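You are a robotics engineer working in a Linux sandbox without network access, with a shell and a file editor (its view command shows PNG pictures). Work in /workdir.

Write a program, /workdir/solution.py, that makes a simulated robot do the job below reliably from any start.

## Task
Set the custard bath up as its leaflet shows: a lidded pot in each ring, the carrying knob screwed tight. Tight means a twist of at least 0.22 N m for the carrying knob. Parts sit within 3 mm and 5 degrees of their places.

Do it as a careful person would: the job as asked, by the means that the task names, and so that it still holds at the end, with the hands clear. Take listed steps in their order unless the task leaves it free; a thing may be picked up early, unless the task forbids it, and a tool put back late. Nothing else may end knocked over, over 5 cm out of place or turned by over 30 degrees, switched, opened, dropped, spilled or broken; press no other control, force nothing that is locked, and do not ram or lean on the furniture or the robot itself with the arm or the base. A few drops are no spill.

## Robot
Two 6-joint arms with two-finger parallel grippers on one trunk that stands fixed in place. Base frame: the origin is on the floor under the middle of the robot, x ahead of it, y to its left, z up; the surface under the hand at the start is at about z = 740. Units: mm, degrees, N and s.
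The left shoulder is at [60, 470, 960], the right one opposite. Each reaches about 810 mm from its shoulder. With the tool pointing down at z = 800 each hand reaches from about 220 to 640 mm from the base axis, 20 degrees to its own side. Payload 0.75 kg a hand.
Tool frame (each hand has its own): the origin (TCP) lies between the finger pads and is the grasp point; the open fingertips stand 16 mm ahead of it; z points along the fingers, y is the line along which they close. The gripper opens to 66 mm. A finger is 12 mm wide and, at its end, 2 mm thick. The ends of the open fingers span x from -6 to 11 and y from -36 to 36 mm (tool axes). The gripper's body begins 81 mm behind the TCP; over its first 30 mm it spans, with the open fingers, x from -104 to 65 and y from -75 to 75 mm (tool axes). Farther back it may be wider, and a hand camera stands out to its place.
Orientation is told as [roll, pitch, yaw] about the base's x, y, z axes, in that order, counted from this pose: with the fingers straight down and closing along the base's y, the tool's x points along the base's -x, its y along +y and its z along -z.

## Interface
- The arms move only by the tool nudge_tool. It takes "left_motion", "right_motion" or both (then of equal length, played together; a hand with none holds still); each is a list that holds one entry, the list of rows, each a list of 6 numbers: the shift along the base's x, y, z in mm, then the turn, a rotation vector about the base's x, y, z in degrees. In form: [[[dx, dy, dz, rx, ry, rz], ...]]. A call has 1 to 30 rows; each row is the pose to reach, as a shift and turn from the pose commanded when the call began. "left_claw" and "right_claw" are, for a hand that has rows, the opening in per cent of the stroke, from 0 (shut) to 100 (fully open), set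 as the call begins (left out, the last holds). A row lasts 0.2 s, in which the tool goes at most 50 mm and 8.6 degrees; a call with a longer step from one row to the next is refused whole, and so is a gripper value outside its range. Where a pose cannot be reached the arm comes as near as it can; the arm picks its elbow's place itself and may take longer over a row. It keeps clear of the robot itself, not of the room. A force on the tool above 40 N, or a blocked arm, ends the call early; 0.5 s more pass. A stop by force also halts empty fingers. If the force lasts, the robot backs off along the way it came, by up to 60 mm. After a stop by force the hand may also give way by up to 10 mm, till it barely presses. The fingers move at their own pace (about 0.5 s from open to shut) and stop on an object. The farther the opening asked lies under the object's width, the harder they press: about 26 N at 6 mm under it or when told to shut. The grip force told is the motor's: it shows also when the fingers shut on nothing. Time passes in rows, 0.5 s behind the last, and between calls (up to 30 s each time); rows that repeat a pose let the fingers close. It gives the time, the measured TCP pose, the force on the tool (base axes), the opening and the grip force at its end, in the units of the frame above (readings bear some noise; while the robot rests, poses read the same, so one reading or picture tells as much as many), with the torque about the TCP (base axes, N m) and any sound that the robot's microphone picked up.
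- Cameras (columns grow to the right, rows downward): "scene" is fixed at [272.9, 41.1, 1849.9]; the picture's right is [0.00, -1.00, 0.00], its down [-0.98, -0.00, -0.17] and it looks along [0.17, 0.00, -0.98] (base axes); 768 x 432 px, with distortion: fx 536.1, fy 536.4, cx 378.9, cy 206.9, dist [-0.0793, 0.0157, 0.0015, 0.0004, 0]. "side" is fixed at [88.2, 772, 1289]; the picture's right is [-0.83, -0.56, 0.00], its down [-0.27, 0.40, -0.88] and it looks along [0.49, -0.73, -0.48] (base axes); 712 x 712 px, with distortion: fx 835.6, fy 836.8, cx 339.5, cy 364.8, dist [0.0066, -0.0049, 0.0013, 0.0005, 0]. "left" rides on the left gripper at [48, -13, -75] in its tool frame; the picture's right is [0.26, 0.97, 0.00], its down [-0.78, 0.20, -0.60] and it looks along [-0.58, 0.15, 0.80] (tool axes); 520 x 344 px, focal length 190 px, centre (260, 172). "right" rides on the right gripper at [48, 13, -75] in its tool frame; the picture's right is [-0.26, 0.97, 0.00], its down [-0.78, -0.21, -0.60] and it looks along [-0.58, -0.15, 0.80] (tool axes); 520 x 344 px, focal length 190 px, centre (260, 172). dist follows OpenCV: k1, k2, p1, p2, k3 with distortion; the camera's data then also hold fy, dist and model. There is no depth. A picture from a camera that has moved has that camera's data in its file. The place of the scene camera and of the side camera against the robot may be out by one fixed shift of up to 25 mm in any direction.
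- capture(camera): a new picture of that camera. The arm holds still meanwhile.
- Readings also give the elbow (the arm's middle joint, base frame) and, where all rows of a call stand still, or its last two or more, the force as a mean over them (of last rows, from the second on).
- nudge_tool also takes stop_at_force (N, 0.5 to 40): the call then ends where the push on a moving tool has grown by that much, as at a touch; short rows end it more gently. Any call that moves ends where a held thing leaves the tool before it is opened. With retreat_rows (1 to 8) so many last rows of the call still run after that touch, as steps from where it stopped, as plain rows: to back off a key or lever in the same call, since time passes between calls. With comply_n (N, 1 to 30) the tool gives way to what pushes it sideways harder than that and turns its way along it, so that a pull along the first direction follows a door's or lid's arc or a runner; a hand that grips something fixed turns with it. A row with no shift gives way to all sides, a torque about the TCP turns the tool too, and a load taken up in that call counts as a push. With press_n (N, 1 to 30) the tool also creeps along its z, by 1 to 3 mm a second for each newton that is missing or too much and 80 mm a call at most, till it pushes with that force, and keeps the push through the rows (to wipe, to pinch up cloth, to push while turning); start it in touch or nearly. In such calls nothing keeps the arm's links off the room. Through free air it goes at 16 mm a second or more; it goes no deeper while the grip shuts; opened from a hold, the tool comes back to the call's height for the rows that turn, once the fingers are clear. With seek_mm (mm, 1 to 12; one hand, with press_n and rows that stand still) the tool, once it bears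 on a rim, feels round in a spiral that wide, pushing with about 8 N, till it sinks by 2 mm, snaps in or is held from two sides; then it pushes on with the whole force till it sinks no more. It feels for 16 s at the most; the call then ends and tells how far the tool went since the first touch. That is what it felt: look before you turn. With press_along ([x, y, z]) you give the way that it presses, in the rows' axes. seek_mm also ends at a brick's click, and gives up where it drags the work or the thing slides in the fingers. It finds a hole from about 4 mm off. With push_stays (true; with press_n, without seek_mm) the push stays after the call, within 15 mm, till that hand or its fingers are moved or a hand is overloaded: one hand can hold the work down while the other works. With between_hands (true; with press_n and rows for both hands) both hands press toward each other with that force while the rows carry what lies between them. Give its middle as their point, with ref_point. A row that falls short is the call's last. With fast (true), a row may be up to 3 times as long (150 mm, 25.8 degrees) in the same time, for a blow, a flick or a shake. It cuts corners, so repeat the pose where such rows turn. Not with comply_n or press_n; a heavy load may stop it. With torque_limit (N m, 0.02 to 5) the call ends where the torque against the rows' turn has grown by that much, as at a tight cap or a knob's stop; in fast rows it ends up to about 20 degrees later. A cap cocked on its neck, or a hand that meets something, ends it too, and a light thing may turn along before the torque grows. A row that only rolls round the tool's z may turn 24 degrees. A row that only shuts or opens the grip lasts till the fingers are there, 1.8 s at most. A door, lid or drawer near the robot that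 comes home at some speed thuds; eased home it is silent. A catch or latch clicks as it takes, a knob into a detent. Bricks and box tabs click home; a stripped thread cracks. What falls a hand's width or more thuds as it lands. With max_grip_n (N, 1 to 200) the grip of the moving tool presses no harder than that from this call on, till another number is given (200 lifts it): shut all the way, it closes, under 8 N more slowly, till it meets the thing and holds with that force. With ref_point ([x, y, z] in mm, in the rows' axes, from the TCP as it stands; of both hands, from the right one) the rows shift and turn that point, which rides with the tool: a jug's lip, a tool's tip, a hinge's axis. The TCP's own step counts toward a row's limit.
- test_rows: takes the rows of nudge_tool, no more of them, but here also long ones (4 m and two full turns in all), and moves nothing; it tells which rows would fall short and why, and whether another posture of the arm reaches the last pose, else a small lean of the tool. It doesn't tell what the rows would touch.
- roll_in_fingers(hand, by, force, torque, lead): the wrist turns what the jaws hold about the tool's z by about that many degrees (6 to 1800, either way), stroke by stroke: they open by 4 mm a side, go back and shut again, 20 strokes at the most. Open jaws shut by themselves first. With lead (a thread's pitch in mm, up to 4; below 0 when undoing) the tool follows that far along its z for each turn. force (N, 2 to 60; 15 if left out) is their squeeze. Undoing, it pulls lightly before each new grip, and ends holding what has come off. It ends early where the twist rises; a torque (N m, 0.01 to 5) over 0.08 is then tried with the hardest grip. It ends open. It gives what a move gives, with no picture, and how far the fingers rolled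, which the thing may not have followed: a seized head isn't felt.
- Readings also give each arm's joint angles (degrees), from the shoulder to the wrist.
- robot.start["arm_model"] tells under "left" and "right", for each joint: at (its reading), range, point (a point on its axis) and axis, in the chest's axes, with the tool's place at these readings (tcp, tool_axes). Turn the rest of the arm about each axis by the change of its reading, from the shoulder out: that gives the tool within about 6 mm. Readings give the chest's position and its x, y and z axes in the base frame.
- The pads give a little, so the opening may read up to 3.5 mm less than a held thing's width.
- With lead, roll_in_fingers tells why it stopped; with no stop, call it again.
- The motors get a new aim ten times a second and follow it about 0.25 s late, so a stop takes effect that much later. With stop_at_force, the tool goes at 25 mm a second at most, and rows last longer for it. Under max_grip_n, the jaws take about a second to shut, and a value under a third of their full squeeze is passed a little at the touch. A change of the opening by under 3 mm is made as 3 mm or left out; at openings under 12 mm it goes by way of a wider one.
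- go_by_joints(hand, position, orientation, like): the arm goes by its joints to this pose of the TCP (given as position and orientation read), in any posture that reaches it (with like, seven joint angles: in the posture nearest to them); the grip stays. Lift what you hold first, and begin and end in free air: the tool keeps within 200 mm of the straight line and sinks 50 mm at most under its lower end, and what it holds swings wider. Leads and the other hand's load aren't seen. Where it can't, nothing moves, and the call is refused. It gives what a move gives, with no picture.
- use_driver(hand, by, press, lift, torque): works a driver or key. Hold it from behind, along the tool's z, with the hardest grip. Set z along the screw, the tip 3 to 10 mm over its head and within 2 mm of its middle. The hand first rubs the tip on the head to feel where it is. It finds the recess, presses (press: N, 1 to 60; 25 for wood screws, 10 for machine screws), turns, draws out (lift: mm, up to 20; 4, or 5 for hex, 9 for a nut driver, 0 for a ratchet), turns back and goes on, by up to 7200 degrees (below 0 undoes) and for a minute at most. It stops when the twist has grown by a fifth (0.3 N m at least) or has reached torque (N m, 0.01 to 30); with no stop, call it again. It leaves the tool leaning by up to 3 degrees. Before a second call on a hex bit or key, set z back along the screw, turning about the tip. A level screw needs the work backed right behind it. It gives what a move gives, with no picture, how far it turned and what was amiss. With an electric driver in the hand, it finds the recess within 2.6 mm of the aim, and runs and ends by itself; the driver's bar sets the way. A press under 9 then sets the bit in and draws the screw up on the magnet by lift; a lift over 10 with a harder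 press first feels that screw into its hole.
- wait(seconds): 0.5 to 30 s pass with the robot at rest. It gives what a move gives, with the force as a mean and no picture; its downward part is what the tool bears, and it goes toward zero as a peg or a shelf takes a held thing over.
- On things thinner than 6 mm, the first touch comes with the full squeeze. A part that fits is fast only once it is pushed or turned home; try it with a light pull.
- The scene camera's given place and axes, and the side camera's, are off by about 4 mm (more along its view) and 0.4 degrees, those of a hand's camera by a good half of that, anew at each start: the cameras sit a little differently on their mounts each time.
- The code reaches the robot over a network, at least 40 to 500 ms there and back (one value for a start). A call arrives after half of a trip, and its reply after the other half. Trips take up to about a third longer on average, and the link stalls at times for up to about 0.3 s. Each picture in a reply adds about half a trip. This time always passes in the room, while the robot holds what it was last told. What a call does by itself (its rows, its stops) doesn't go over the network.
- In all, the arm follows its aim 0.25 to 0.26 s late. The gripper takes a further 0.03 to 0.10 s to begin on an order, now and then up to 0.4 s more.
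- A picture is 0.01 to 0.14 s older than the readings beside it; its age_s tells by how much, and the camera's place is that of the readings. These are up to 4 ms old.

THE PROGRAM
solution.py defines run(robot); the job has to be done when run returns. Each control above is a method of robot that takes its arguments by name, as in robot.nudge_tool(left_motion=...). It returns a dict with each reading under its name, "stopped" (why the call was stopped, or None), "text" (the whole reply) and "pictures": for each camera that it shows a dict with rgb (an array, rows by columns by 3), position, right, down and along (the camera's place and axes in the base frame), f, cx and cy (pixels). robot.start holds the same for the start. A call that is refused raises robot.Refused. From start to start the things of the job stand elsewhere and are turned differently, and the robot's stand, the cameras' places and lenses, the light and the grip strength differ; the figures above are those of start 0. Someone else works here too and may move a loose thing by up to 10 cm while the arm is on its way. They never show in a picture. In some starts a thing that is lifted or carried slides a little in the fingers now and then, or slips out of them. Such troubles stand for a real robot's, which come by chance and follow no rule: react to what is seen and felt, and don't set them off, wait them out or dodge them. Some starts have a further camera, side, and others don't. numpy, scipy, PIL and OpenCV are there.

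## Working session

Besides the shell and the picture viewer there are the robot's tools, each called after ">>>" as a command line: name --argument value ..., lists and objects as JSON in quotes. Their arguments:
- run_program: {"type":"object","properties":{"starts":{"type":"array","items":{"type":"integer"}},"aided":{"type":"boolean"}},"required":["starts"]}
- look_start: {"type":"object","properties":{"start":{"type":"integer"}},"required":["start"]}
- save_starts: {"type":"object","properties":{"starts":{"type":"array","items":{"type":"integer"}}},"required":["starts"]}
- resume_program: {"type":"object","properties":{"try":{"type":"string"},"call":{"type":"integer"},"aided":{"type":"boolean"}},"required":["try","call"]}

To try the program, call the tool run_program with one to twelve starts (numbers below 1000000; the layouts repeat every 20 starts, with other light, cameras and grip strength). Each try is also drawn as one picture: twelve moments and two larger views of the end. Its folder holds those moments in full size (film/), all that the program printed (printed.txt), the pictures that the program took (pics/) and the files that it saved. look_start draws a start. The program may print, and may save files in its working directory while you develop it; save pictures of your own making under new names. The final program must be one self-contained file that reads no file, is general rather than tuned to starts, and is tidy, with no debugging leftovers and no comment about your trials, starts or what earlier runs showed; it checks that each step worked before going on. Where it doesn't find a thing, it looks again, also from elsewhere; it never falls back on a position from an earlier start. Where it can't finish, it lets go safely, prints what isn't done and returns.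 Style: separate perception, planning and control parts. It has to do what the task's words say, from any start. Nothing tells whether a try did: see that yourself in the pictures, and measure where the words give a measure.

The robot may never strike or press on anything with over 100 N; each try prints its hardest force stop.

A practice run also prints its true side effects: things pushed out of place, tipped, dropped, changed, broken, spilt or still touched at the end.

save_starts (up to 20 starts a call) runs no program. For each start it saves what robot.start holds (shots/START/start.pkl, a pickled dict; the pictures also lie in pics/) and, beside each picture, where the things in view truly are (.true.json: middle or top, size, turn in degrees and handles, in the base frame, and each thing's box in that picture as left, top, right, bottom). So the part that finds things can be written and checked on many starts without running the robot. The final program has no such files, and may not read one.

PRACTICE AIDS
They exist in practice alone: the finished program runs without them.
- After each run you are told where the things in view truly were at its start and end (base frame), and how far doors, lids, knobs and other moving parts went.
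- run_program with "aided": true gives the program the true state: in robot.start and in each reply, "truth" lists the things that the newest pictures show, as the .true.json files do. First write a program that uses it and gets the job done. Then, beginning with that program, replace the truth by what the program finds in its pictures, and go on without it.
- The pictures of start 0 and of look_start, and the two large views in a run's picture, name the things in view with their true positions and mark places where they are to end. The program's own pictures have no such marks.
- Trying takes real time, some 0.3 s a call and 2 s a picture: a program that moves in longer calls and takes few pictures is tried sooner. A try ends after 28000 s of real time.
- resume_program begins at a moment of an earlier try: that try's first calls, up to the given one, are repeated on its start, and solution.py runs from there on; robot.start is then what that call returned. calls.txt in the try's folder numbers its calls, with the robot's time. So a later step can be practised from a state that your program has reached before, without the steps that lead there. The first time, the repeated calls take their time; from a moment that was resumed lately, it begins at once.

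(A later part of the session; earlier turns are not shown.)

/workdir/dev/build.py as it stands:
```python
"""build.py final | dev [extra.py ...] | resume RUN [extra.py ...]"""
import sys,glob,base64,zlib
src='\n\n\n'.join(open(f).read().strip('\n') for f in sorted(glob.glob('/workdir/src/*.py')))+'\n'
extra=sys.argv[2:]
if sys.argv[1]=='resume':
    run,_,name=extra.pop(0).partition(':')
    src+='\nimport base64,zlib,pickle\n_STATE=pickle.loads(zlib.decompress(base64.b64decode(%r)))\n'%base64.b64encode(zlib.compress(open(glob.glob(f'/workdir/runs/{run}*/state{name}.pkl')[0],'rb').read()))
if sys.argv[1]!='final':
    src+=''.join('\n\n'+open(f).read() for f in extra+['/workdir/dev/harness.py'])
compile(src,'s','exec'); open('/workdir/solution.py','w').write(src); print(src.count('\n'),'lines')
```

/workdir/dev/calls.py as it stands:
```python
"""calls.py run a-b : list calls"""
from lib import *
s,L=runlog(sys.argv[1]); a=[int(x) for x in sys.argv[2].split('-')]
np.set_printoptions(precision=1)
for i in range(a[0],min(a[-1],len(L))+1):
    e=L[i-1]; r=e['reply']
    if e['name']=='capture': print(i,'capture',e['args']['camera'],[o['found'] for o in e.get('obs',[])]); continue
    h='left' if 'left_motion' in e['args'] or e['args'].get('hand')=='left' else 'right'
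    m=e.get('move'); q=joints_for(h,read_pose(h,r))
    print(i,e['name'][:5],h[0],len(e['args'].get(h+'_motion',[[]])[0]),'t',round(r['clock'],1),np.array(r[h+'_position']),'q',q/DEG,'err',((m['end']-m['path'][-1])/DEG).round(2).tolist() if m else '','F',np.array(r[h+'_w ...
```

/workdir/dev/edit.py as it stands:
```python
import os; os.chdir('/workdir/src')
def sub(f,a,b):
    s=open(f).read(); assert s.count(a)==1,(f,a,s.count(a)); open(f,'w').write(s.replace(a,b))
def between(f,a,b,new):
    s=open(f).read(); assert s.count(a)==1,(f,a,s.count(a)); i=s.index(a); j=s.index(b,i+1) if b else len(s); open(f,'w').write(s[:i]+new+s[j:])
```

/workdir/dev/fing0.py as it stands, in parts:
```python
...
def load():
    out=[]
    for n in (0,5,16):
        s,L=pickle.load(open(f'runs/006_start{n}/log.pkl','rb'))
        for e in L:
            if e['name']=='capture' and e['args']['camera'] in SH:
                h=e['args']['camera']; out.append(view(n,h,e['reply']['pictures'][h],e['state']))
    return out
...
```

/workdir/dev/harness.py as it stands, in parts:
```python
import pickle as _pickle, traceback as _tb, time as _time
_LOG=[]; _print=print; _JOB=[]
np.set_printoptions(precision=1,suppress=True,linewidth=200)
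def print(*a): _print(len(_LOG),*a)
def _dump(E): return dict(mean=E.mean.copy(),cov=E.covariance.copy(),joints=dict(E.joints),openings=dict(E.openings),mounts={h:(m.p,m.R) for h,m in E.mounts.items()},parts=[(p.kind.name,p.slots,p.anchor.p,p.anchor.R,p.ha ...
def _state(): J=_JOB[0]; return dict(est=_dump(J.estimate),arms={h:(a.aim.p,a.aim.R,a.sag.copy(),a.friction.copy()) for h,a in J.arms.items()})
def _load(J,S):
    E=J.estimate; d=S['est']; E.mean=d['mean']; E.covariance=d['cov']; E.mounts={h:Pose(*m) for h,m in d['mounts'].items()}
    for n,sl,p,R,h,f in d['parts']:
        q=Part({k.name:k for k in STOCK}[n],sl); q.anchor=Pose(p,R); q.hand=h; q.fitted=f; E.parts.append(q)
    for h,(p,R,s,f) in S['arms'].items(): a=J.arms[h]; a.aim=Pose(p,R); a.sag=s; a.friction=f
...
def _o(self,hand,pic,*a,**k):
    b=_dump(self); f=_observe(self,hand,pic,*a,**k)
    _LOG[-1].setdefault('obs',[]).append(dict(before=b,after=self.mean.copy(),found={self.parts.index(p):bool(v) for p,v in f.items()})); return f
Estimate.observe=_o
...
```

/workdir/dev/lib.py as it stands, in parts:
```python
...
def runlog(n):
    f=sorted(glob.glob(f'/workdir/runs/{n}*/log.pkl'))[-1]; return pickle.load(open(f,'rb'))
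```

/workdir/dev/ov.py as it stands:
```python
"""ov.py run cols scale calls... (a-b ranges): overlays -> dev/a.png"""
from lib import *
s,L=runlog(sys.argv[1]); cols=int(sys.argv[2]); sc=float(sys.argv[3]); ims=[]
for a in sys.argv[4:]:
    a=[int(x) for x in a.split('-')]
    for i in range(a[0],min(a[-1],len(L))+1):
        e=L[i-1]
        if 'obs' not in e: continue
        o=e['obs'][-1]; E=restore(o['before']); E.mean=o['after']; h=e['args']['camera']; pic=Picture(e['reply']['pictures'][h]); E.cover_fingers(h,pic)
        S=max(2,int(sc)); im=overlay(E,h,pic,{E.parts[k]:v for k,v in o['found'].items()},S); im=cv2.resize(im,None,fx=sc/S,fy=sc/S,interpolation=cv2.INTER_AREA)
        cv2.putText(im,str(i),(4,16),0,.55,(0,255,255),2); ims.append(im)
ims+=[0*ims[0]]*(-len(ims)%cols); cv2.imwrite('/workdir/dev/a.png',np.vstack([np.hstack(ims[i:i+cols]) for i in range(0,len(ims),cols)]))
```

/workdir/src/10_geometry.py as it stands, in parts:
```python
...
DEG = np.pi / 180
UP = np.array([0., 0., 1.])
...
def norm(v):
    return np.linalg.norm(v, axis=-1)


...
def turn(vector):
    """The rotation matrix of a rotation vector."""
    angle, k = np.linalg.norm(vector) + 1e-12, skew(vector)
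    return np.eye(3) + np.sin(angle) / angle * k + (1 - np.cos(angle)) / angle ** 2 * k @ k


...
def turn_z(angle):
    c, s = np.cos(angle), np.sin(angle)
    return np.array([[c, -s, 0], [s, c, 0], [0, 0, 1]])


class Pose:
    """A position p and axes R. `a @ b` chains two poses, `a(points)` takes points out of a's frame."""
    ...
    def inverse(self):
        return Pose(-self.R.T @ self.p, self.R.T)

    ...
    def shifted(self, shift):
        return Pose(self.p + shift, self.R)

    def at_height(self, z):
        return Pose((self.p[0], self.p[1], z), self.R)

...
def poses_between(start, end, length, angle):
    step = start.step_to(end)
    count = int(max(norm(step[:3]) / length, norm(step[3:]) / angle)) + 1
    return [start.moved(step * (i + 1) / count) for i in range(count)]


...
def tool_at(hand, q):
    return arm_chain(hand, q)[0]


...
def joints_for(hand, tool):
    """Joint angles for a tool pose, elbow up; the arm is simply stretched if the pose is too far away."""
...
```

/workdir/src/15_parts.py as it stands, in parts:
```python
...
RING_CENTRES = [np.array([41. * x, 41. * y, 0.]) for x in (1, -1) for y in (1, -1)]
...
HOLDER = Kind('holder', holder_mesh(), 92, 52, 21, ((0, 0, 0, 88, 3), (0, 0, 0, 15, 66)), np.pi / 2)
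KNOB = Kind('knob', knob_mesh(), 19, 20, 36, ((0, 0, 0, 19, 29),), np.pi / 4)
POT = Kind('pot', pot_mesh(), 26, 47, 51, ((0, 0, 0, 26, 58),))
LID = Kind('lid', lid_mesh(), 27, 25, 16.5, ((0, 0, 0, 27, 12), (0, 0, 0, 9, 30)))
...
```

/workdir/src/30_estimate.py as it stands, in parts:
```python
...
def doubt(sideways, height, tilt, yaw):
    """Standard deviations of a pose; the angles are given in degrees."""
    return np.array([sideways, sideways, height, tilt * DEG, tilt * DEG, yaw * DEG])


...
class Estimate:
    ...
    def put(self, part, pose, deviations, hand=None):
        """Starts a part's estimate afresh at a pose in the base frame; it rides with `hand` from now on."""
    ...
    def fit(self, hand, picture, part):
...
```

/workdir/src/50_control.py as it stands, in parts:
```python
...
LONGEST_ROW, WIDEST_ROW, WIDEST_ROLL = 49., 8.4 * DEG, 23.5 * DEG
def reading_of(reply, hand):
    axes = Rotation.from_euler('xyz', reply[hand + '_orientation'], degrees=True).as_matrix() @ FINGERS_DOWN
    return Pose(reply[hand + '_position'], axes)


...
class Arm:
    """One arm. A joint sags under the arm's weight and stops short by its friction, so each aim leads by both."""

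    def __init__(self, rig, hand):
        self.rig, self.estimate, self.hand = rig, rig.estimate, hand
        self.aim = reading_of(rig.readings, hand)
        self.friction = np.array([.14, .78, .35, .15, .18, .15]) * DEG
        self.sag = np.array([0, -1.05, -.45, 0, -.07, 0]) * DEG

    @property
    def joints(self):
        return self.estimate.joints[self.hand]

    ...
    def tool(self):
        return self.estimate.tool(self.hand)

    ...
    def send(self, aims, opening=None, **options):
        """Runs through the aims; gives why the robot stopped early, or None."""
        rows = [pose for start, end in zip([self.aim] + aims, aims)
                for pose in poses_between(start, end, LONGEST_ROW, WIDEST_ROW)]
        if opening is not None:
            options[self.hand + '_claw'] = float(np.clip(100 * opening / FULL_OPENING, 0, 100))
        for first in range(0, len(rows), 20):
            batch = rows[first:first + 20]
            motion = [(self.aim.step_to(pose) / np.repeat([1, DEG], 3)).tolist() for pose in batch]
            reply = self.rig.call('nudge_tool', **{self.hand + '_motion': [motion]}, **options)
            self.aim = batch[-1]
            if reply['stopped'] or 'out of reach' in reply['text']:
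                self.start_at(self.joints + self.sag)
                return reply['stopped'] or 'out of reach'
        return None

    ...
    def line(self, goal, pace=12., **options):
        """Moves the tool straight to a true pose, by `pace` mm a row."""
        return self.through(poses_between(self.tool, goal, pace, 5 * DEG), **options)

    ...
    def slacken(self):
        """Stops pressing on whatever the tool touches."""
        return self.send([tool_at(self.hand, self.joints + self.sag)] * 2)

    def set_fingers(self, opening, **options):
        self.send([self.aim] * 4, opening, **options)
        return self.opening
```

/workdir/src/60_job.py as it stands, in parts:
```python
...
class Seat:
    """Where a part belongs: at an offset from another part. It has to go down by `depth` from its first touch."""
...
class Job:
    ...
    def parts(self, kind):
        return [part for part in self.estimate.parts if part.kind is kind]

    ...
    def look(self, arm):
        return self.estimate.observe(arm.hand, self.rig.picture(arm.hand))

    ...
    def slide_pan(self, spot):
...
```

```bash
cd /workdir/dev && head -24 ../runs/012_start5/printed.txt | cut -c1-200; python calls.py 012 44-62; python ov.py 012 3 1 28-62; python - <<'E'
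from lib import *
s,L=runlog('012')
for i in (54,55,56,58,60,62):
    print(i,[(t['centre'],t['yaw'],t['tilt'],t['foot_top_z']) for t in L[i-1]['reply'].get('truth',[]) if 'knob' in t['name']])
print(L[54]['reply']['text'])
E
```

```text
0 take knob right 25 False 20
14   grip error [-1.3  0.6 -1.7]
15   width 36.2 33.0
17   held True [ 4.3  0.  10.6] [-24.7   0.3 -51.7] 36.2 at [ 654.3 -231.6  769.7] 0.3
20   held True [ 4.3  0.  10.6] [-24.5   0.5 -51.8] 36.2 at [ 329.6 -258.4  761.6] 0.3
22   held True [ 4.4  0.  10.5] [-24.7   0.5 -51.7] 36.2 at [ 330.9 -257.3  748.2] 0.8
26   held True [ 4.4  0.  10.4] [-24.8   0.4 -51.6] 36.2 at [ 333.5 -255.9  747.8] 1.7
30 take knob right 0 False 40
40   grip error [ 0.3 -0.6 -0.9]
41   width 36.2 33.6
43   held True [-0.2  0.1  6.9] [ -1.   -0.2 -57.3] 36.2 at [ 331.5 -258.   763.2] 0.6
46   held True [-0.2  0.   6.9] [ -0.7  -0.2 -57.3] 36.2 at [324.3 -24.2 879.2] 0.7
48   held True [-0.2  0.1  6.9] [ -0.6  -0.2 -57.3] 36.2 at [324.8 -22.7 868.6] 0.2
50   held True [-0.2  0.1  6.9] [ -0.7  -0.1 -57.3] 36.2 at [325.9 -20.8 868.8] 0.6
51 down 7 [-0.1  0.2  6.7] [-5.6, -9.3, -3.4] [0.16, -0.42, 0.0]
52 down 4 [0.3 0.6 6.7] [-3.8, -5.5, 2.7] [0.21, -0.16, 0.02]
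53 down 1 [0.3 0.8 6.6] [-1.0, -1.1, 7.0] [0.08, -0.09, -0.02]
54   held True [-0.2  0.1  7. ] [ -1.5  -0.  -57.3] 36.2 at [325.3 -21.4 859.5] 0.4
54 [-0.   0.5  6.4] [59.4 37.1 67.5 -2.5 76.6 -0.7]
54 [{'name': 'water bath pan', 'centre': [323.0, -26.0, 802.0], 'size': [270.0, 212.0, 124.0], 'yaw': -79.0, 'tilt': 0, 'foot_top_z': [740.0, 863.0]}, {'name': 'carrying knob', 'centre': [323.0, -25.0
55    ! ['fingers rolled: 153.0', 'strokes: 5']
55 180 435.4 [330.7, -34.2, 880.1] [ 58.9  37.7  68.   -2.   76.1 144.8] [0.3, 1.6, 1.5] [-0.24, 0.01, -0.01] 65.6 ['stopped', 'text', 'clock', 'chest position', 'chest axes', 'fingers rolled', 'strok
56   held False [-0.2  0.1  7. ] [ -1.5  -0.  -57.3] 65.6 at [327.6 -23.6 851.8] 2.4
56 [ 2.2 -1.7 -1.3] [('water bath pan', None, None), ('carrying knob', None, None)]
44 nudge r 20 t 362.8 [327.5 -33.6 907.1] q [59.6 36.3 65.3 -2.9 80.6 -0.2] err  F [ -9.7 -15.5  -2.1] w 36.2 
45 nudge r 2 t 364.1 [327.7 -33.7 907.6] q [59.6 36.3 65.1 -3.  80.8 -0.2] err [0.15, 0.27, 0.08, -0.13, 0.29, 0.18] F [-2.8 -4.9 -1.3] w 36.2 
46 capture right [{12: True, 0: True, 1: True, 11: True, 6: False}]
47 nudge r 4 t 366.4 [328.3 -32.5 896.9] q [59.5 36.8 66.3 -2.8 78.7 -0.3] err [-0.02, 0.1, 0.21, -0.07, -0.1, 0.16] F [ 0.   0.5 -1.2] w 36.2 
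48 capture right [{12: True, 0: True, 1: True, 11: True, 6: False}]
49 nudge r 3 t 368.6 [329.2 -30.9 897.1] q [59.5 36.7 66.5 -2.8 78.  -0.4] err [0.0, -0.15, 0.22, 0.0, -0.35, -0.06] F [1.5 5.2 0.6] w 36.2 
50 capture right [{12: True, 0: True, 1: True, 11: True, 6: False}]
51 nudge r 7 t 371.5 [328.6 -31.7 888. ] q [59.4 37.2 67.3 -2.4 77.  -0.8] err [-0.02, -0.04, 0.14, 0.1, -0.19, 0.04] F [-5.6 -9.3 -3.4] w 36.2 
52 nudge r 4 t 373.2 [328.9 -31.3 888. ] q [59.5 37.2 67.4 -2.6 76.8 -0.8] err [0.04, -0.26, -0.06, -0.09, 0.02, -0.03] F [-3.8 -5.5  2.7] w 36.2 
53 nudge r 5 t 375.1 [328.9 -31.2 887.9] q [59.4 37.1 67.5 -2.5 76.6 -0.7] err [0.01, -0.48, -0.25, 0.01, 0.33, 0.11] F [-1.  -1.1  7. ] w 36.2 
54 capture right [{12: True, 0: True, 1: True, 11: True, 6: False}]
55 roll_ r 0 t 435.4 [330.7 -34.2 880.1] q [ 58.9  37.7  68.   -2.   76.1 144.8] err  F [0.3 1.6 1.5] w 65.6 
56 capture right [{12: True, 0: True, 1: True, 11: False, 6: False}]
57 roll_ r 0 t 478.3 [328.  -32.7 881.5] q [ 59.   37.9  67.3  -1.4  77.  175.3] err  F [ 0.5  1.7 -0.3] w 35.9 the arm has no room for the strokes
58 capture right [{12: True, 0: True, 1: True, 11: False, 6: False}]
59 roll_ r 0 t 506.6 [327.5 -35.6 879.2] q [ 58.8  37.8  68.   -1.   76.9 156.6] err  F [1.5 1.7 0.8] w 35.4 the arm has no room for the strokes
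60 capture right [{12: True, 0: True, 1: True, 11: False, 6: False}]
61 roll_ r 0 t 564.5 [325.9 -34.4 857.7] q [ 58.7  39.5  69.3  -0.4  74.2 175.4] err  F [-4.7 -3.1  3.4] w 30.2 the arm has no room for the strokes
62 capture right [{12: True, 0: True, 1: True, 11: False, 6: False}]
54 [([323.0, -25.0, 875.0], -179.0, 0, [861.0, 890.0])]
55 [([323.0, -26.0, 875.0], 30.0, 0, [860.0, 889.0])]
56 [([323.0, -26.0, 875.0], 30.0, 0, [860.0, 889.0])]
58 [([323.0, -26.0, 874.0], -56.0, 0, [860.0, 889.0])]
60 [([323.0, -26.0, 874.0], -58.0, 0, [860.0, 889.0])]
62 [([323.0, -26.0, 874.0], -58.0, 0, [860.0, 889.0])]
clock: 435.4
left_position: [260.7, 470.6, 952.9]
left_orientation: [-0.1, -1.2, 0.0]
left_wrist_force: [0.7, 0.6, 0.1]
left_mean force: [-0.24, 0.04, 0.26]
left_ft_torque: [0.0, -0.02, -0.02]
left_gripper_width: 43.2
left_grasp_force: 0.1
left_joint angles: [-0.3, -27.6, 0.0, 137.2, 0.1, 69.2, -0.4]
left_elbow: [-26.1, 470.1, 1252.8]
right_position: [330.7, -34.2, 880.1]
right_orientation: [0.5, -2.6, -85.4]
right_wrist_force: [0.3, 1.6, 1.5]
right_mean force: [-0.32, 0.16, 2.82]
right_ft_torque: [-0.24, 0.01, -0.01]
right_gripper_width: 65.6
right_grasp_force: 0.1
right_joint angles: [58.9, 37.7, 0.0, 68.1, -1.9, 76.0, 144.8]
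right_elbow: [179.0, -273.1, 1160.9]
chest position: [-0.2, -0.1, 960.1]
chest axes: [[1.0, 0.0, 0.0], [0.0, 1.0, 0.0], [0.0, 0.0, 1.0]]
fingers rolled: 153.0
strokes: 5
```

View /workdir/dev/a.png

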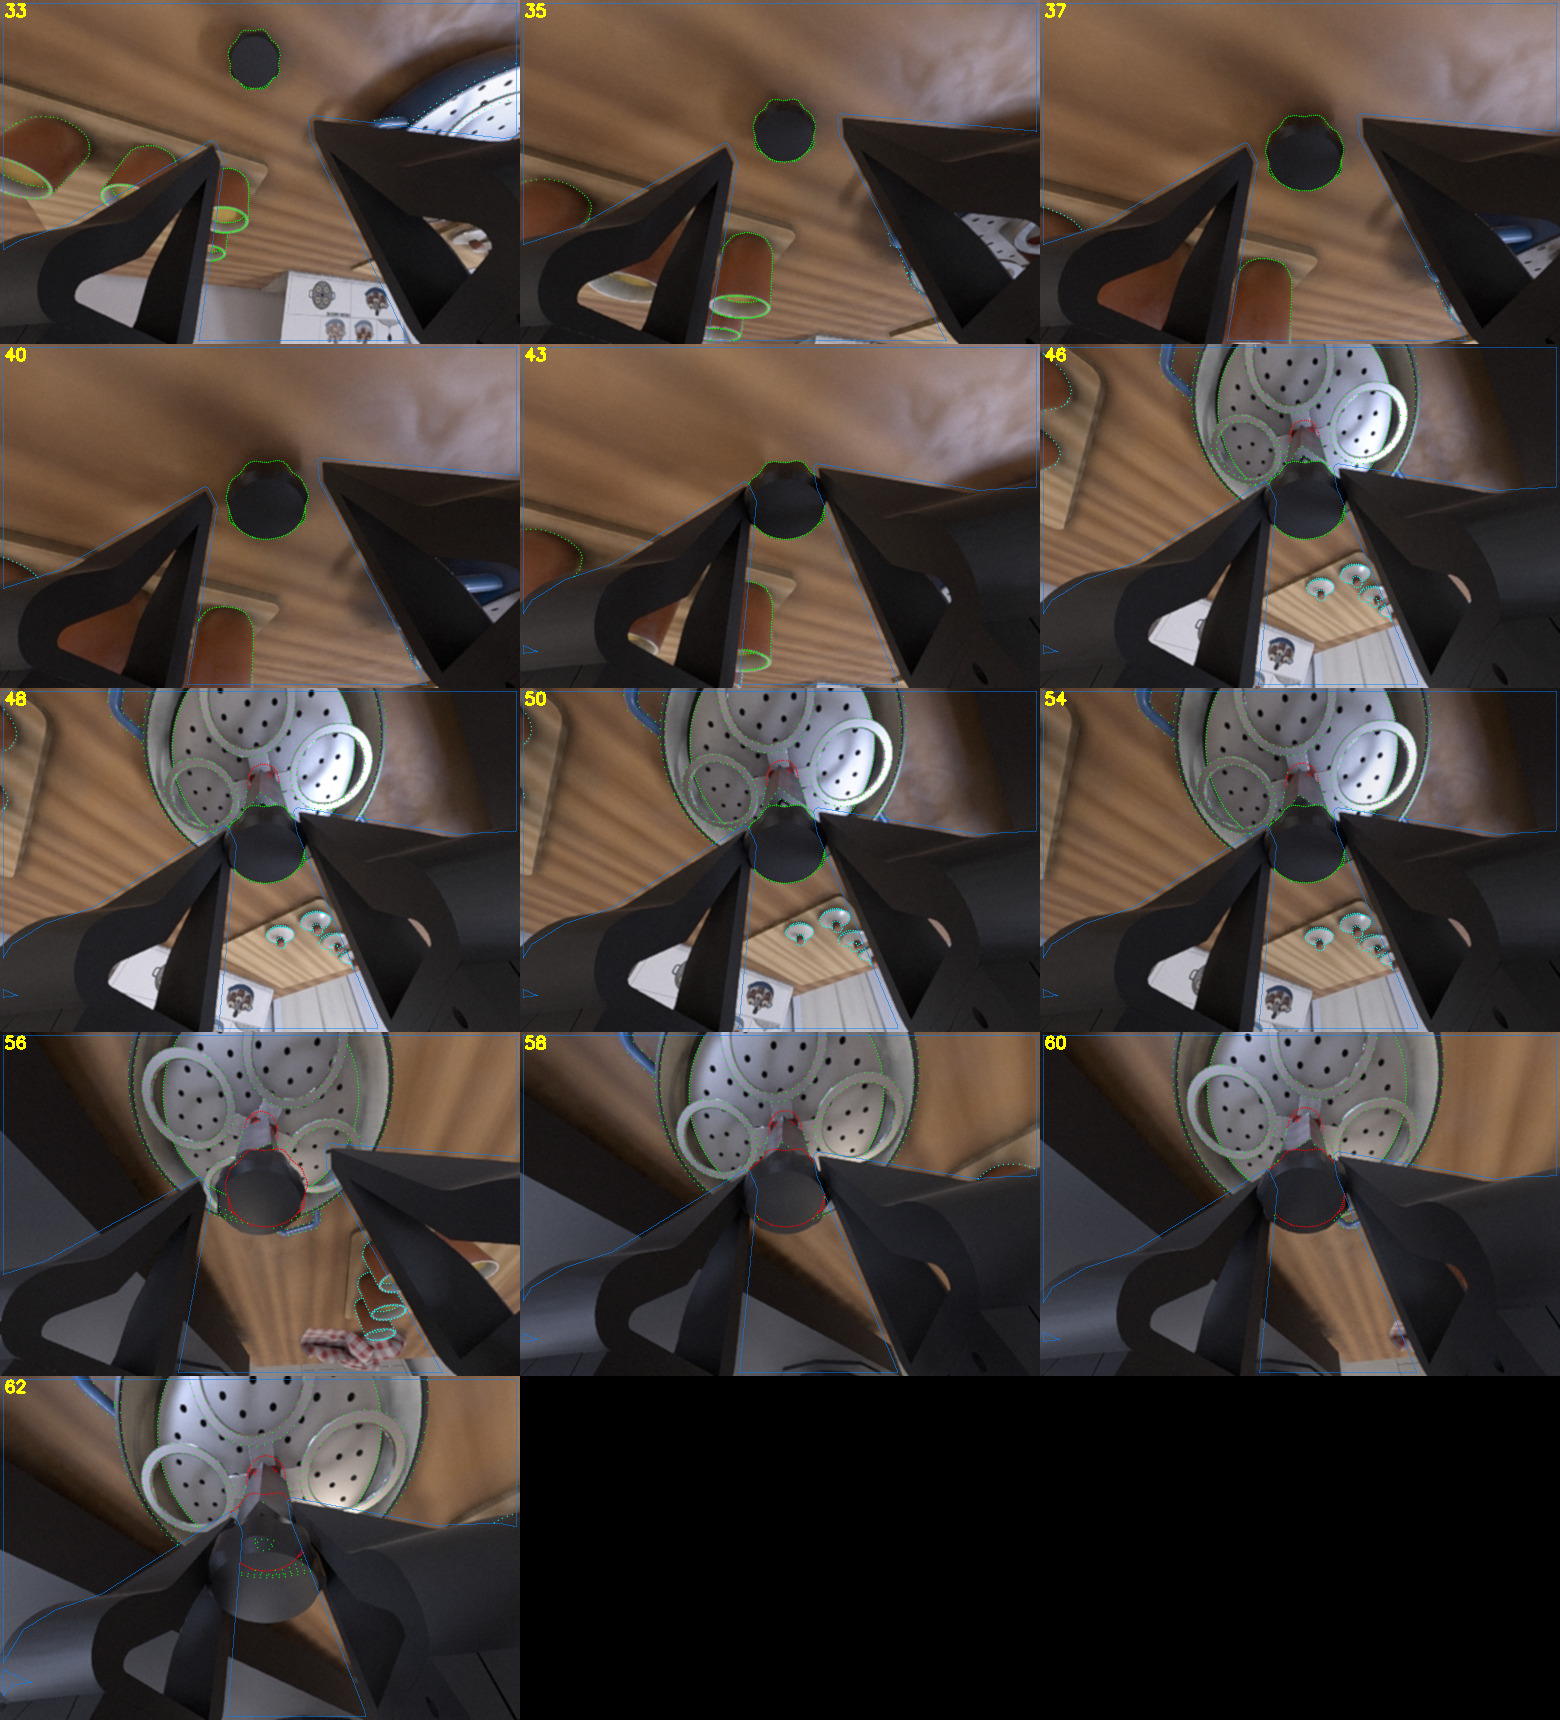

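```bash
cd /workdir
grep -n roll runs/012_start5/calls.txt | head -2
python - <<'E'
import sys; sys.path.insert(0,'/workdir/dev')
from lib import *
from edit import *
s,L=runlog('012'); S=pickle.load(open('/workdir/runs/012_start5/state.pkl','rb'))
o=L[53]['obs'][-1]; S['est']=dict(o['before'],mean=o['after']); m=L[52]['move']; a=tool_at('right',m['path'][-1]+m['sag']); S['arms']['right']=(a.p,a.R,m['sag'],m['friction'])
pickle.dump(S,open('/workdir/runs/012_start5/state.pkl','wb'))
sub('../dev/harness.py',"dict(before=b,after=self.mean.copy(),","dict(before=b,after=self.mean.copy(),arms=_state()['arms'],")
sub('../dev/harness.py',"cov=E.covariance.copy()","cov=E.covariance.copy()")
between('../dev/build.py',"    run,_,name","if sys.argv[1]!='final'",'''    import pickle
    run,_,call=extra.pop(0).partition(':'); d=glob.glob(f'/workdir/runs/{run}*')[0]
    S=pickle.load(open(d+'/state.pkl','rb'))
    if call:
        o=pickle.load(open(d+'/log.pkl','rb'))[1][int(call)-1]['obs'][-1]; S=dict(est=dict(o['before'],mean=o['after']),arms=o['arms'])
    src+='\\nimport base64,zlib,pickle\\n_STATE=pickle.loads(zlib.decompress(base64.b64decode(%r)))\\n'%base64.b64encode(zlib.compress(pickle.dumps(S)))
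''')
sub('50_control.py','''        rows = [pose for start, end in zip([self.aim] + aims, aims)
                for pose in poses_between(start, end, LONGEST_ROW, WIDEST_ROW)]
''','''        rows = []
        for start, end in zip([self.aim] + aims, aims):
            only_rolls = norm(end.p - start.p) + norm(end.R[:, 2] - start.R[:, 2]) < 1e-6
            rows += poses_between(start, end, LONGEST_ROW, WIDEST_ROLL if only_rolls else WIDEST_ROW)
''')
E
cat > dev/x_knob.py <<'E'
def run(robot):
    job=Job(robot); _load(job,_STATE); E=job.estimate; arm=job.arms['right']
    knob=job.parts(KNOB)[0]
    E.put(knob,E.pose(knob),doubt(.5,1,.5,3)); knob.fitted=True
    def show(t):
        r=job.rig.readings
        print(t,round(r['clock']),E.pose(job.pan).inverse(arm.tool((0,0,6))),round(arm.joints[5]/DEG,1),round(joints_for('right',arm.aim)[5]/DEG,1),r['right_wrist_force'][2],round(np.dot(r['right_ft_torque'],reading_of(r,'right').R[:,2]),3),r['right_gripper_width'],[(t['yaw'],t['foot_top_z'][0]) for t in r.get('truth',[]) if 'knob' in t['name'] or 'bath pan' in t['name']])
    def roll(to,pace,**k):
        q=joints_for('right',arm.aim); d=to-q[5]; n=int(abs(d)/pace)+1; a=arm.aim
        return arm.send([a@Pose(R=turn_z(d*(i+1)/n)) for i in range(n)],**k)
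    job.look(arm)
    roll(150*DEG,12*DEG); show('first')
    z=arm.tool((0,0,6))[2]
    for i in range(10):
        arm.set_fingers(50); roll(-150*DEG,23*DEG); z-=1
        t=arm.tool; R=turn(np.cross(t.R[:,2],-UP))@t.R
        arm.line(Pose(E.pose(job.pan).at_height(z+6).p,R),free=False); arm.set_fingers(0); show('back')
        stopped=roll(165*DEG,12*DEG if i<4 else 8*DEG,torque_limit=.2); show('stroke')
        if stopped: break
    for i in range(8):
        arm.send([arm.aim@Pose(R=turn_z(1*DEG))]*3); show('tight')
    arm.slacken(); arm.set_fingers(52); arm.line(arm.tool.shifted(UP*40)); E.put(knob,E.pose(job.pan).at_height(853),doubt(.5,2,.5,15))
    print(job.look(arm).get(knob),E.pose(knob).p)
E
python dev/build.py resume 012 dev/x_knob.py
```

```text
219:219 435.4 s roll_in_fingers
221:221 478.3 s roll_in_fingers
1451 lines
```

>>> resume_program --try "012_start5" --call 218 --aided true

```text
start 5: the program ran to its end; ended at 516 s after 56 calls; force stops 0; side effects: none; picture: runs/013_start5/film.png
truly, at the start (base frame, mm): water bath pan middle [493.0, -20.0, 802.0], turned -79.0 degrees; perforated steel trivet middle [592.0, 340.0, 764.0], turned -96.0 degrees; spacer sleeve middle [613.0, 192.0, 757.0], turned -96.0 degrees; four-ring pot holder middle [622.0, -392.0, 783.0], turned -89.0 degrees; custard pot middle [549.0, -238.0, 779.0], turned -89.0 degrees; pot lid middle [506.0, 204.0, 765.0], turned -96.0 degrees; custard pot middle [464.0, -239.0, 779.0], turned -89.0 degrees; pot lid middle [432.0, 217.0, 765.0], turned -96.0 degrees; custard pot middle [466.0, -324.0, 779.0], turned -89.0 degrees; pot lid middle [441.0, 301.0, 765.0], turned -96.0 degrees; custard pot middle [467.0, -409.0, 779.0],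 turned -89.0 degrees; pot lid middle [450.0, 386.0, 765.0], turned -96.0 degrees; carrying knob middle [649.0, -241.0, 764.0], turned -89.0 degrees; pot board middle [566.0, -337.0, 745.0], turned -89.0 degrees; checked napkin middle [475.0, -644.0, 758.0], its own corners [[512.0, -611.0, 741.0], [571.0, -702.0, 741.0], [487.0, -741.0, 741.0], [345.0, -535.0, 741.0]], 28% lying open; trivet board middle [545.0, 305.0, 745.0], turned -96.0 degrees
truly, at the end (base frame, mm): water bath pan middle [323.0, -26.0, 802.0], turned -80.0 degrees; perforated steel trivet middle [323.0, -26.0, 759.0], turned 102.0 degrees; spacer sleeve middle [323.0, -26.0, 780.0], turned -177.0 degrees; four-ring pot holder middle [323.0, -26.0, 820.0], turned 11.0 degrees; custard pot middle [549.0, -238.0, 779.0], turned -89.0 degrees; pot lid middle [506.0, 204.0, 765.0], turned -96.0 degrees; custard pot middle [464.0, -239.0, 779.0], turned -89.0 degrees; pot lid middle [432.0, 217.0, 765.0], turned -96.0 degrees; custard pot middle [466.0, -324.0, 779.0], turned -89.0 degrees; pot lid middle [441.0, 301.0, 765.0], turned -96.0 degrees; custard pot middle [467.0, -409.0, 779.0], turned -89.0 degrees; pot lid middle [450.0, 386.0, 765.0], turned -96.0 degrees; carrying knob middle [323.0, -26.0, 868.0], turned 156.0 degrees; trivet board middle [545.0, 305.0, 745.0], turned -96.0 degrees; pot board middle [566.0, -337.0, 745.0], turned -89.0 degrees
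2 first 380 [  0.3  -0.2 140.5] 149.4 150.0 6.0 -0.038 36.2 [(-79.0, 740.0), (31.0, 860.0)]
6 back 389 [ -0.1   0.4 137.4] -149.3 -149.4 -0.7 0.053 36.5 [(-79.0, 740.0), (31.0, 860.0)]
8 stroke 396 [ -0.6   0.4 136.4] 164.4 165.0 -0.8 -0.063 36.5 [(-79.0, 740.0), (77.0, 859.0)]
12 back 405 [  0.4  -1.1 137.9] -149.7 -149.5 0.5 0.0 36.5 [(-79.0, 740.0), (78.0, 859.0)]
14 stroke 412 [  1.5  -0.3 136.8] 164.3 165.0 0.6 0.011 36.5 [(-80.0, 740.0), (124.0, 858.0)]
18 back 421 [  0.3  -0.2 136. ] -149.4 -149.4 -0.6 -0.013 36.2 [(-80.0, 740.0), (124.0, 858.0)]
20 stroke 428 [  0.6   0.  134.9] 164.5 165.0 -0.3 0.011 36.2 [(-80.0, 740.0), (170.0, 857.0)]
24 back 438 [  0.1  -0.  135.3] -149.6 -149.5 1.0 -0.032 36.2 [(-80.0, 740.0), (170.0, 857.0)]
26 stroke 445 [  0.3  -0.  134.5] 164.4 165.0 0.1 -0.033 36.2 [(-80.0, 740.0), (-144.0, 856.0)]
30 back 454 [  0.6  -0.6 134.7] -149.9 -149.7 0.8 -0.032 36.2 [(-80.0, 740.0), (-143.0, 856.0)]
32 stroke 464 [  1.   -0.3 133.8] 164.5 165.0 0.6 -0.064 36.2 [(-80.0, 740.0), (-97.0, 855.0)]
36 back 472 [  0.6  -1.2 133.6] -149.7 -149.5 -0.6 -0.049 36.2 [(-80.0, 740.0), (-97.0, 855.0)]
38 stroke 482 [  1.3  -0.  132.4] 164.6 165.0 -0.1 -0.056 36.2 [(-80.0, 740.0), (-51.0, 854.0)]
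42 back 491 [  0.1  -0.3 132.7] -149.3 -149.3 1.0 0.04 36.2 [(-80.0, 740.0), (-51.0, 854.0)]
43    ! ['stopped in row 20 (right hand): the torque grew by the amount asked; the commanded pose is now the measured one']
44 stroke 498 [ -1.    1.5 132.1] -2.0 -1.9 2.3 0.013 36.2 [(-80.0, 740.0), (162.0, 853.0)]
45 tight 499 [ -0.9   1.5 132.1] -1.9 -0.9 1.2 -0.149 36.2 [(-80.0, 740.0), (162.0, 853.0)]
46 tight 501 [ -0.9   1.5 132.1] -1.7 0.1 2.0 -0.286 36.2 [(-80.0, 740.0), (161.0, 853.0)]
47 tight 502 [ -0.9   1.5 132.1] -1.0 1.1 1.1 -0.285 36.2 [(-80.0, 740.0), (161.0, 853.0)]
48 tight 504 [ -0.9   1.5 132.1] 0.1 2.1 0.7 -0.374 36.2 [(-80.0, 740.0), (160.0, 853.0)]
49 tight 505 [ -0.9   1.6 132.1] 1.0 3.1 0.2 -0.366 36.2 [(-80.0, 740.0), (159.0, 853.0)]
50 tight 507 [ -0.9   1.6 132.1] 2.0 4.1 0.6 -0.387 36.2 [(-80.0, 740.0), (158.0, 853.0)]
51 tight 508 [ -0.8   1.6 132.1] 2.6 5.1 0.6 -0.405 36.2 [(-80.0, 740.0), (157.0, 853.0)]
52 tight 510 [ -0.8   1.6 132.1] 3.8 6.1 -0.2 -0.372 36.2 [(-80.0, 740.0), (156.0, 853.0)]
56 True [325.3 -21.9 852.4]
56 calls 56 pics 2 real s 237 cpu 1
```

```bash
cd /workdir
cat > dev/x_pots.py <<'E'
def run(robot):
    job=Job(robot); _load(job,_STATE); E=job.estimate
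    Arm.line_up=lambda *a,**k: None
    for pot, centre in list(zip(job.parts(POT), RING_CENTRES)):
        job.fit(pot, Seat(job.parts(HOLDER)[0], centre - UP * 32.3, 35.3))
    for lid, pot in list(zip(job.parts(LID), job.parts(POT))):
        job.fit(lid, Seat(pot, (0, 0, 50.7), 7.3))
    job.slide_pan(Pose((480,-20,740)))
E
python dev/build.py resume 013 dev/x_pots.py; tail -1 runs/013_start5/calls.txt
```

```text
1436 lines
274 515.3 s capture
```

>>> resume_program --try "013_start5" --call 274 --aided true

```text
start 5: the program ran to its end; ended at 840 s after 188 calls; force stops 0; side effects: none; picture: runs/014_start5/film.png
truly, at the start (base frame, mm): water bath pan middle [493.0, -20.0, 802.0], turned -79.0 degrees; perforated steel trivet middle [592.0, 340.0, 764.0], turned -96.0 degrees; spacer sleeve middle [613.0, 192.0, 757.0], turned -96.0 degrees; four-ring pot holder middle [622.0, -392.0, 783.0], turned -89.0 degrees; custard pot middle [549.0, -238.0, 779.0], turned -89.0 degrees; pot lid middle [506.0, 204.0, 765.0], turned -96.0 degrees; custard pot middle [464.0, -239.0, 779.0], turned -89.0 degrees; pot lid middle [432.0, 217.0, 765.0], turned -96.0 degrees; custard pot middle [466.0, -324.0, 779.0], turned -89.0 degrees; pot lid middle [441.0, 301.0, 765.0], turned -96.0 degrees; custard pot middle [467.0, -409.0, 779.0], turned -89.0 degrees; pot lid middle [450.0, 386.0, 765.0], turned -96.0 degrees; carrying knob middle [649.0, -241.0, 764.0], turned -89.0 degrees; pot board middle [566.0, -337.0, 745.0], turned -89.0 degrees; checked napkin middle [475.0, -644.0, 758.0], its own corners [[512.0, -611.0, 741.0], [571.0, -702.0, 741.0], [487.0, -741.0, 741.0], [345.0, -535.0, 741.0]], 28% lying open; trivet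 board middle [545.0, 305.0, 745.0], turned -96.0 degrees
truly, at the end (base frame, mm): water bath pan middle [323.0, -26.0, 802.0], turned -80.0 degrees; perforated steel trivet middle [323.0, -26.0, 759.0], turned 102.0 degrees; spacer sleeve middle [323.0, -26.0, 780.0], turned -177.0 degrees; four-ring pot holder middle [323.0, -26.0, 820.0], turned 11.0 degrees; custard pot middle [372.0, -57.0, 783.0], turned 1.0 degrees; pot lid middle [354.0, 21.0, 821.0], turned 173.0 degrees; custard pot middle [275.0, 7.0, 783.0], turned -1.0 degrees; pot lid middle [276.0, 6.0, 821.0], turned -116.0 degrees; custard pot middle [354.0, 22.0, 783.0], turned -61.0 degrees; pot lid middle [441.0, 301.0, 765.0], turned -96.0 degrees; custard pot middle [291.0, -73.0, 783.0], turned -39.0 degrees; pot lid middle [450.0, 386.0, 765.0], turned -96.0 degrees; carrying knob middle [323.0, -26.0, 868.0], turned 156.0 degrees; trivet board middle [545.0, 305.0, 745.0], turned -96.0 degrees; long mould wall middle [611.0, 290.0, 525.0], turned 90.0 degrees; checked napkin middle [475.0, -644.0, 758.0], its own corners [[512.0, -611.0, 741.0], [571.0, -702.0, 741.0], [487.0, -741.0, 741.0], [345.0, -535.0, 741.0]], 28% lying open
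 0.6 -0.8] [5.5, 5.8, -3.4]
117   held True [-2.  0.  8.] [ -3.6  -0.3 -57.2] 51.0 at [374.8 -53.1 771.7] 0.2
118   down 10 [0.3 0.7 0.1] [0.6, 2.6, -3.9]
119   held True [-1.9  0.1  7.9] [ -3.7  -0.3 -57.2] 51.0 at [374.2 -53.3 765. ] 0.2
120   down -3 [0.7 1.8 3. ] [2.5, 3.9, 0.3]
121   held True [-1.9  0.1  7.9] [ -3.7  -0.4 -57.2] 51.0 at [374.6 -52.1 754.9] 0.2
125   seated True [1.6 0.4 0.3] 0.6
126 take lid left 0 False 330
136   grip error [ 2.4 -0.1 -0.1]
137   width 15.4 33.3
139   held True [ 0.5 -0.2  9. ] [  0.8  -0.3 -57.3] 15.4 at [436.  219.5 767.4] 0.2
142   held True [ 0.5 -0.2  8.7] [  0.6  -0.1 -57.3] 15.4 at [270.6  14.4 835.5] 0.2
144   held True [ 0.6 -0.2  8.8] [  0.8  -0.2 -57.3] 15.4 at [276.8  11.3 818.3] 0.1
145   held True [ 0.6 -0.2  8.8] [  0.9  -0.2 -57.3] 15.4 at [276.8  11.4 818.4] 0.2
146   dipped [-1.9  2.3 -0.5]
147   down 10 [-1.1 -0.1 -2.6] [4.8, -9.9, -2.6]
148   held True [ 0.7 -0.2  8.7] [  1.4  -0.2 -57.3] 15.4 at [276.6  10.8 812.4] 0.3
149   down -3 [ 0.2 -1.5  4.1] [1.6, -3.8, 4.4]
150   held True [ 0.8 -0.2  8.7] [  1.3  -0.4 -57.3] 15.4 at [277.5   9.8 806.8] 0.7
154   seated True [-0.  -1.2  1.9] 0.3
155 take lid left 0 False 330
165   grip error [ 1.3  0.2 -1.8]
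166   width 15.4 33.0
168   held True [ 1.4 -0.  11.1] [  0.2   0.2 -57.3] 15.4 at [504.4 209.7 769.4] 0.5
171   held True [ 1.4 -0.  11.2] [  0.2   0.6 -57.3] 15.4 at [353.7  24.2 833.4] 0.4
173   held True [ 1.5 -0.1 11.1] [  0.3   0.5 -57.3] 15.4 at [355.1  23.5 820.5] 0.1
174   held True [ 1.5 -0.  11.1] [  0.3   0.6 -57.3] 15.4 at [355.1  23.5 820.5] 0.1
175   dipped [-0.1  1.3  0.9]
176   down 10 [-0.4 -0.  -2.4] [5.9, -8.5, -1.9]
177   held True [ 1.4  0.  11.2] [  0.2   0.7 -57.3] 15.4 at [354.3  24.  814.1] 0.2
178   down -3 [1.  0.5 3. ] [8.2, -10.6, 5.6]
179   held True [ 1.4 -0.  11.2] [  0.2   0.8 -57.3] 15.4 at [355.3  25.  806.9] 0.1
183   seated True [1.  0.8 0.6] 0.4
184 take lid left 10 False 320
188 = self.bring(part, seat)
                  ~~~~~~~~~~^^^^^^^^^^^^
  File "solution.py", line 1333, in bring
    arm, style = self.take(part, self.seat_pose(seat), seat.depth + 22, styles)
                 ~~~~~~~~~^^^^^^^^^^^^^^^^^^^^^^^^^^^^^^^^^^^^^^^^^^^^^^^^^^^^^
  File "solution.py", line 1286, in take
    arm = self.pinch(part, style, azimuth)
  File "solution.py", line 1270, in pinch
    raise Trouble(f'the {kind.name} is not where it was')
<run_path>.Trouble: the lid is not where it was

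188 calls 188 pics 72 real s 407 cpu 13
```

```bash
cd /workdir/dev; grep -E "take|seated|width|grip err|down -3" ../runs/014_start5/printed.txt | cut -c1-200; python calls.py 014 184-188; python ov.py 014 3 1 4 6 9 12 15 17 21 25 29 132 134 136 142 144 150 154 186 188
```

```text
0 take pot right 0 False 30
10   grip error [0.7 1.5 0.1]
11   width 51.0 33.4
26   down -3 [0.2 0.5 2.4] [-2.8, -4.1, -1.8]
31   seated True [ 0.7  0.8 -0.2] 0.2
32 take pot right 10 False 50
42   grip error [ 1.9  1.4 -0.7]
43   width 51.3 33.2
58   down -3 [ 0.4  0.9 11.9] [-6.5, -12.7, 10.3]
63   seated True [-3.4 -3.5  4.1] 2.5
64 take pot right 0 False 10
74   grip error [ 2.5  0.  -0.7]
75   width 51.0 32.9
89   down -3 [1.2 1.  3. ] [-1.8, -3.7, 1.6]
94   seated True [0.7 0.4 0.3] 0.4
95 take pot right 5 False 30
105   grip error [ 5.  -0.4  1.1]
106   width 51.0 33.0
120   down -3 [0.7 1.8 3. ] [2.5, 3.9, 0.3]
125   seated True [1.6 0.4 0.3] 0.6
126 take lid left 0 False 330
136   grip error [ 2.4 -0.1 -0.1]
137   width 15.4 33.3
149   down -3 [ 0.2 -1.5  4.1] [1.6, -3.8, 4.4]
154   seated True [-0.  -1.2  1.9] 0.3
155 take lid left 0 False 330
165   grip error [ 1.3  0.2 -1.8]
166   width 15.4 33.0
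178   down -3 [1.  0.5 3. ] [8.2, -10.6, 5.6]
183   seated True [1.  0.8 0.6] 0.4
184 take lid left 10 False 320
    arm, style = self.take(part, self.seat_pose(seat), seat.depth + 22, styles)
  File "solution.py", line 1286, in take
184 nudge l 4 t 830.6 [348.3  14.2 893.7] q [-58.   39.7  61.7   0.7  76.4  64.5] err [0.0, -0.02, 0.12, -0.09, -0.14, -0.09] F [  6.3 -13.2   0.4] w 30.5 
185 nudge l 20 t 835.7 [460.7 290.9 865.3] q [-22.9  15.2 111.4  -4.4  35.4  22.5] err [0.01, -0.23, -0.25, 0.01, -0.13, 0.22] F [ 4.4 -1.4 -0.4] w 30.5 
186 capture left [{4: False, 5: True}]
187 nudge l 7 t 838.9 [447.3 296.9 814.6] q [-22.9  21.7 111.9  -4.5  34.7  22.5] err [0.09, -0.12, 0.01, -0.09, 0.06, 0.04] F [-0.6  1.4 -1.9] w 38.3 
188 capture left [{4: False, 5: True}]
```

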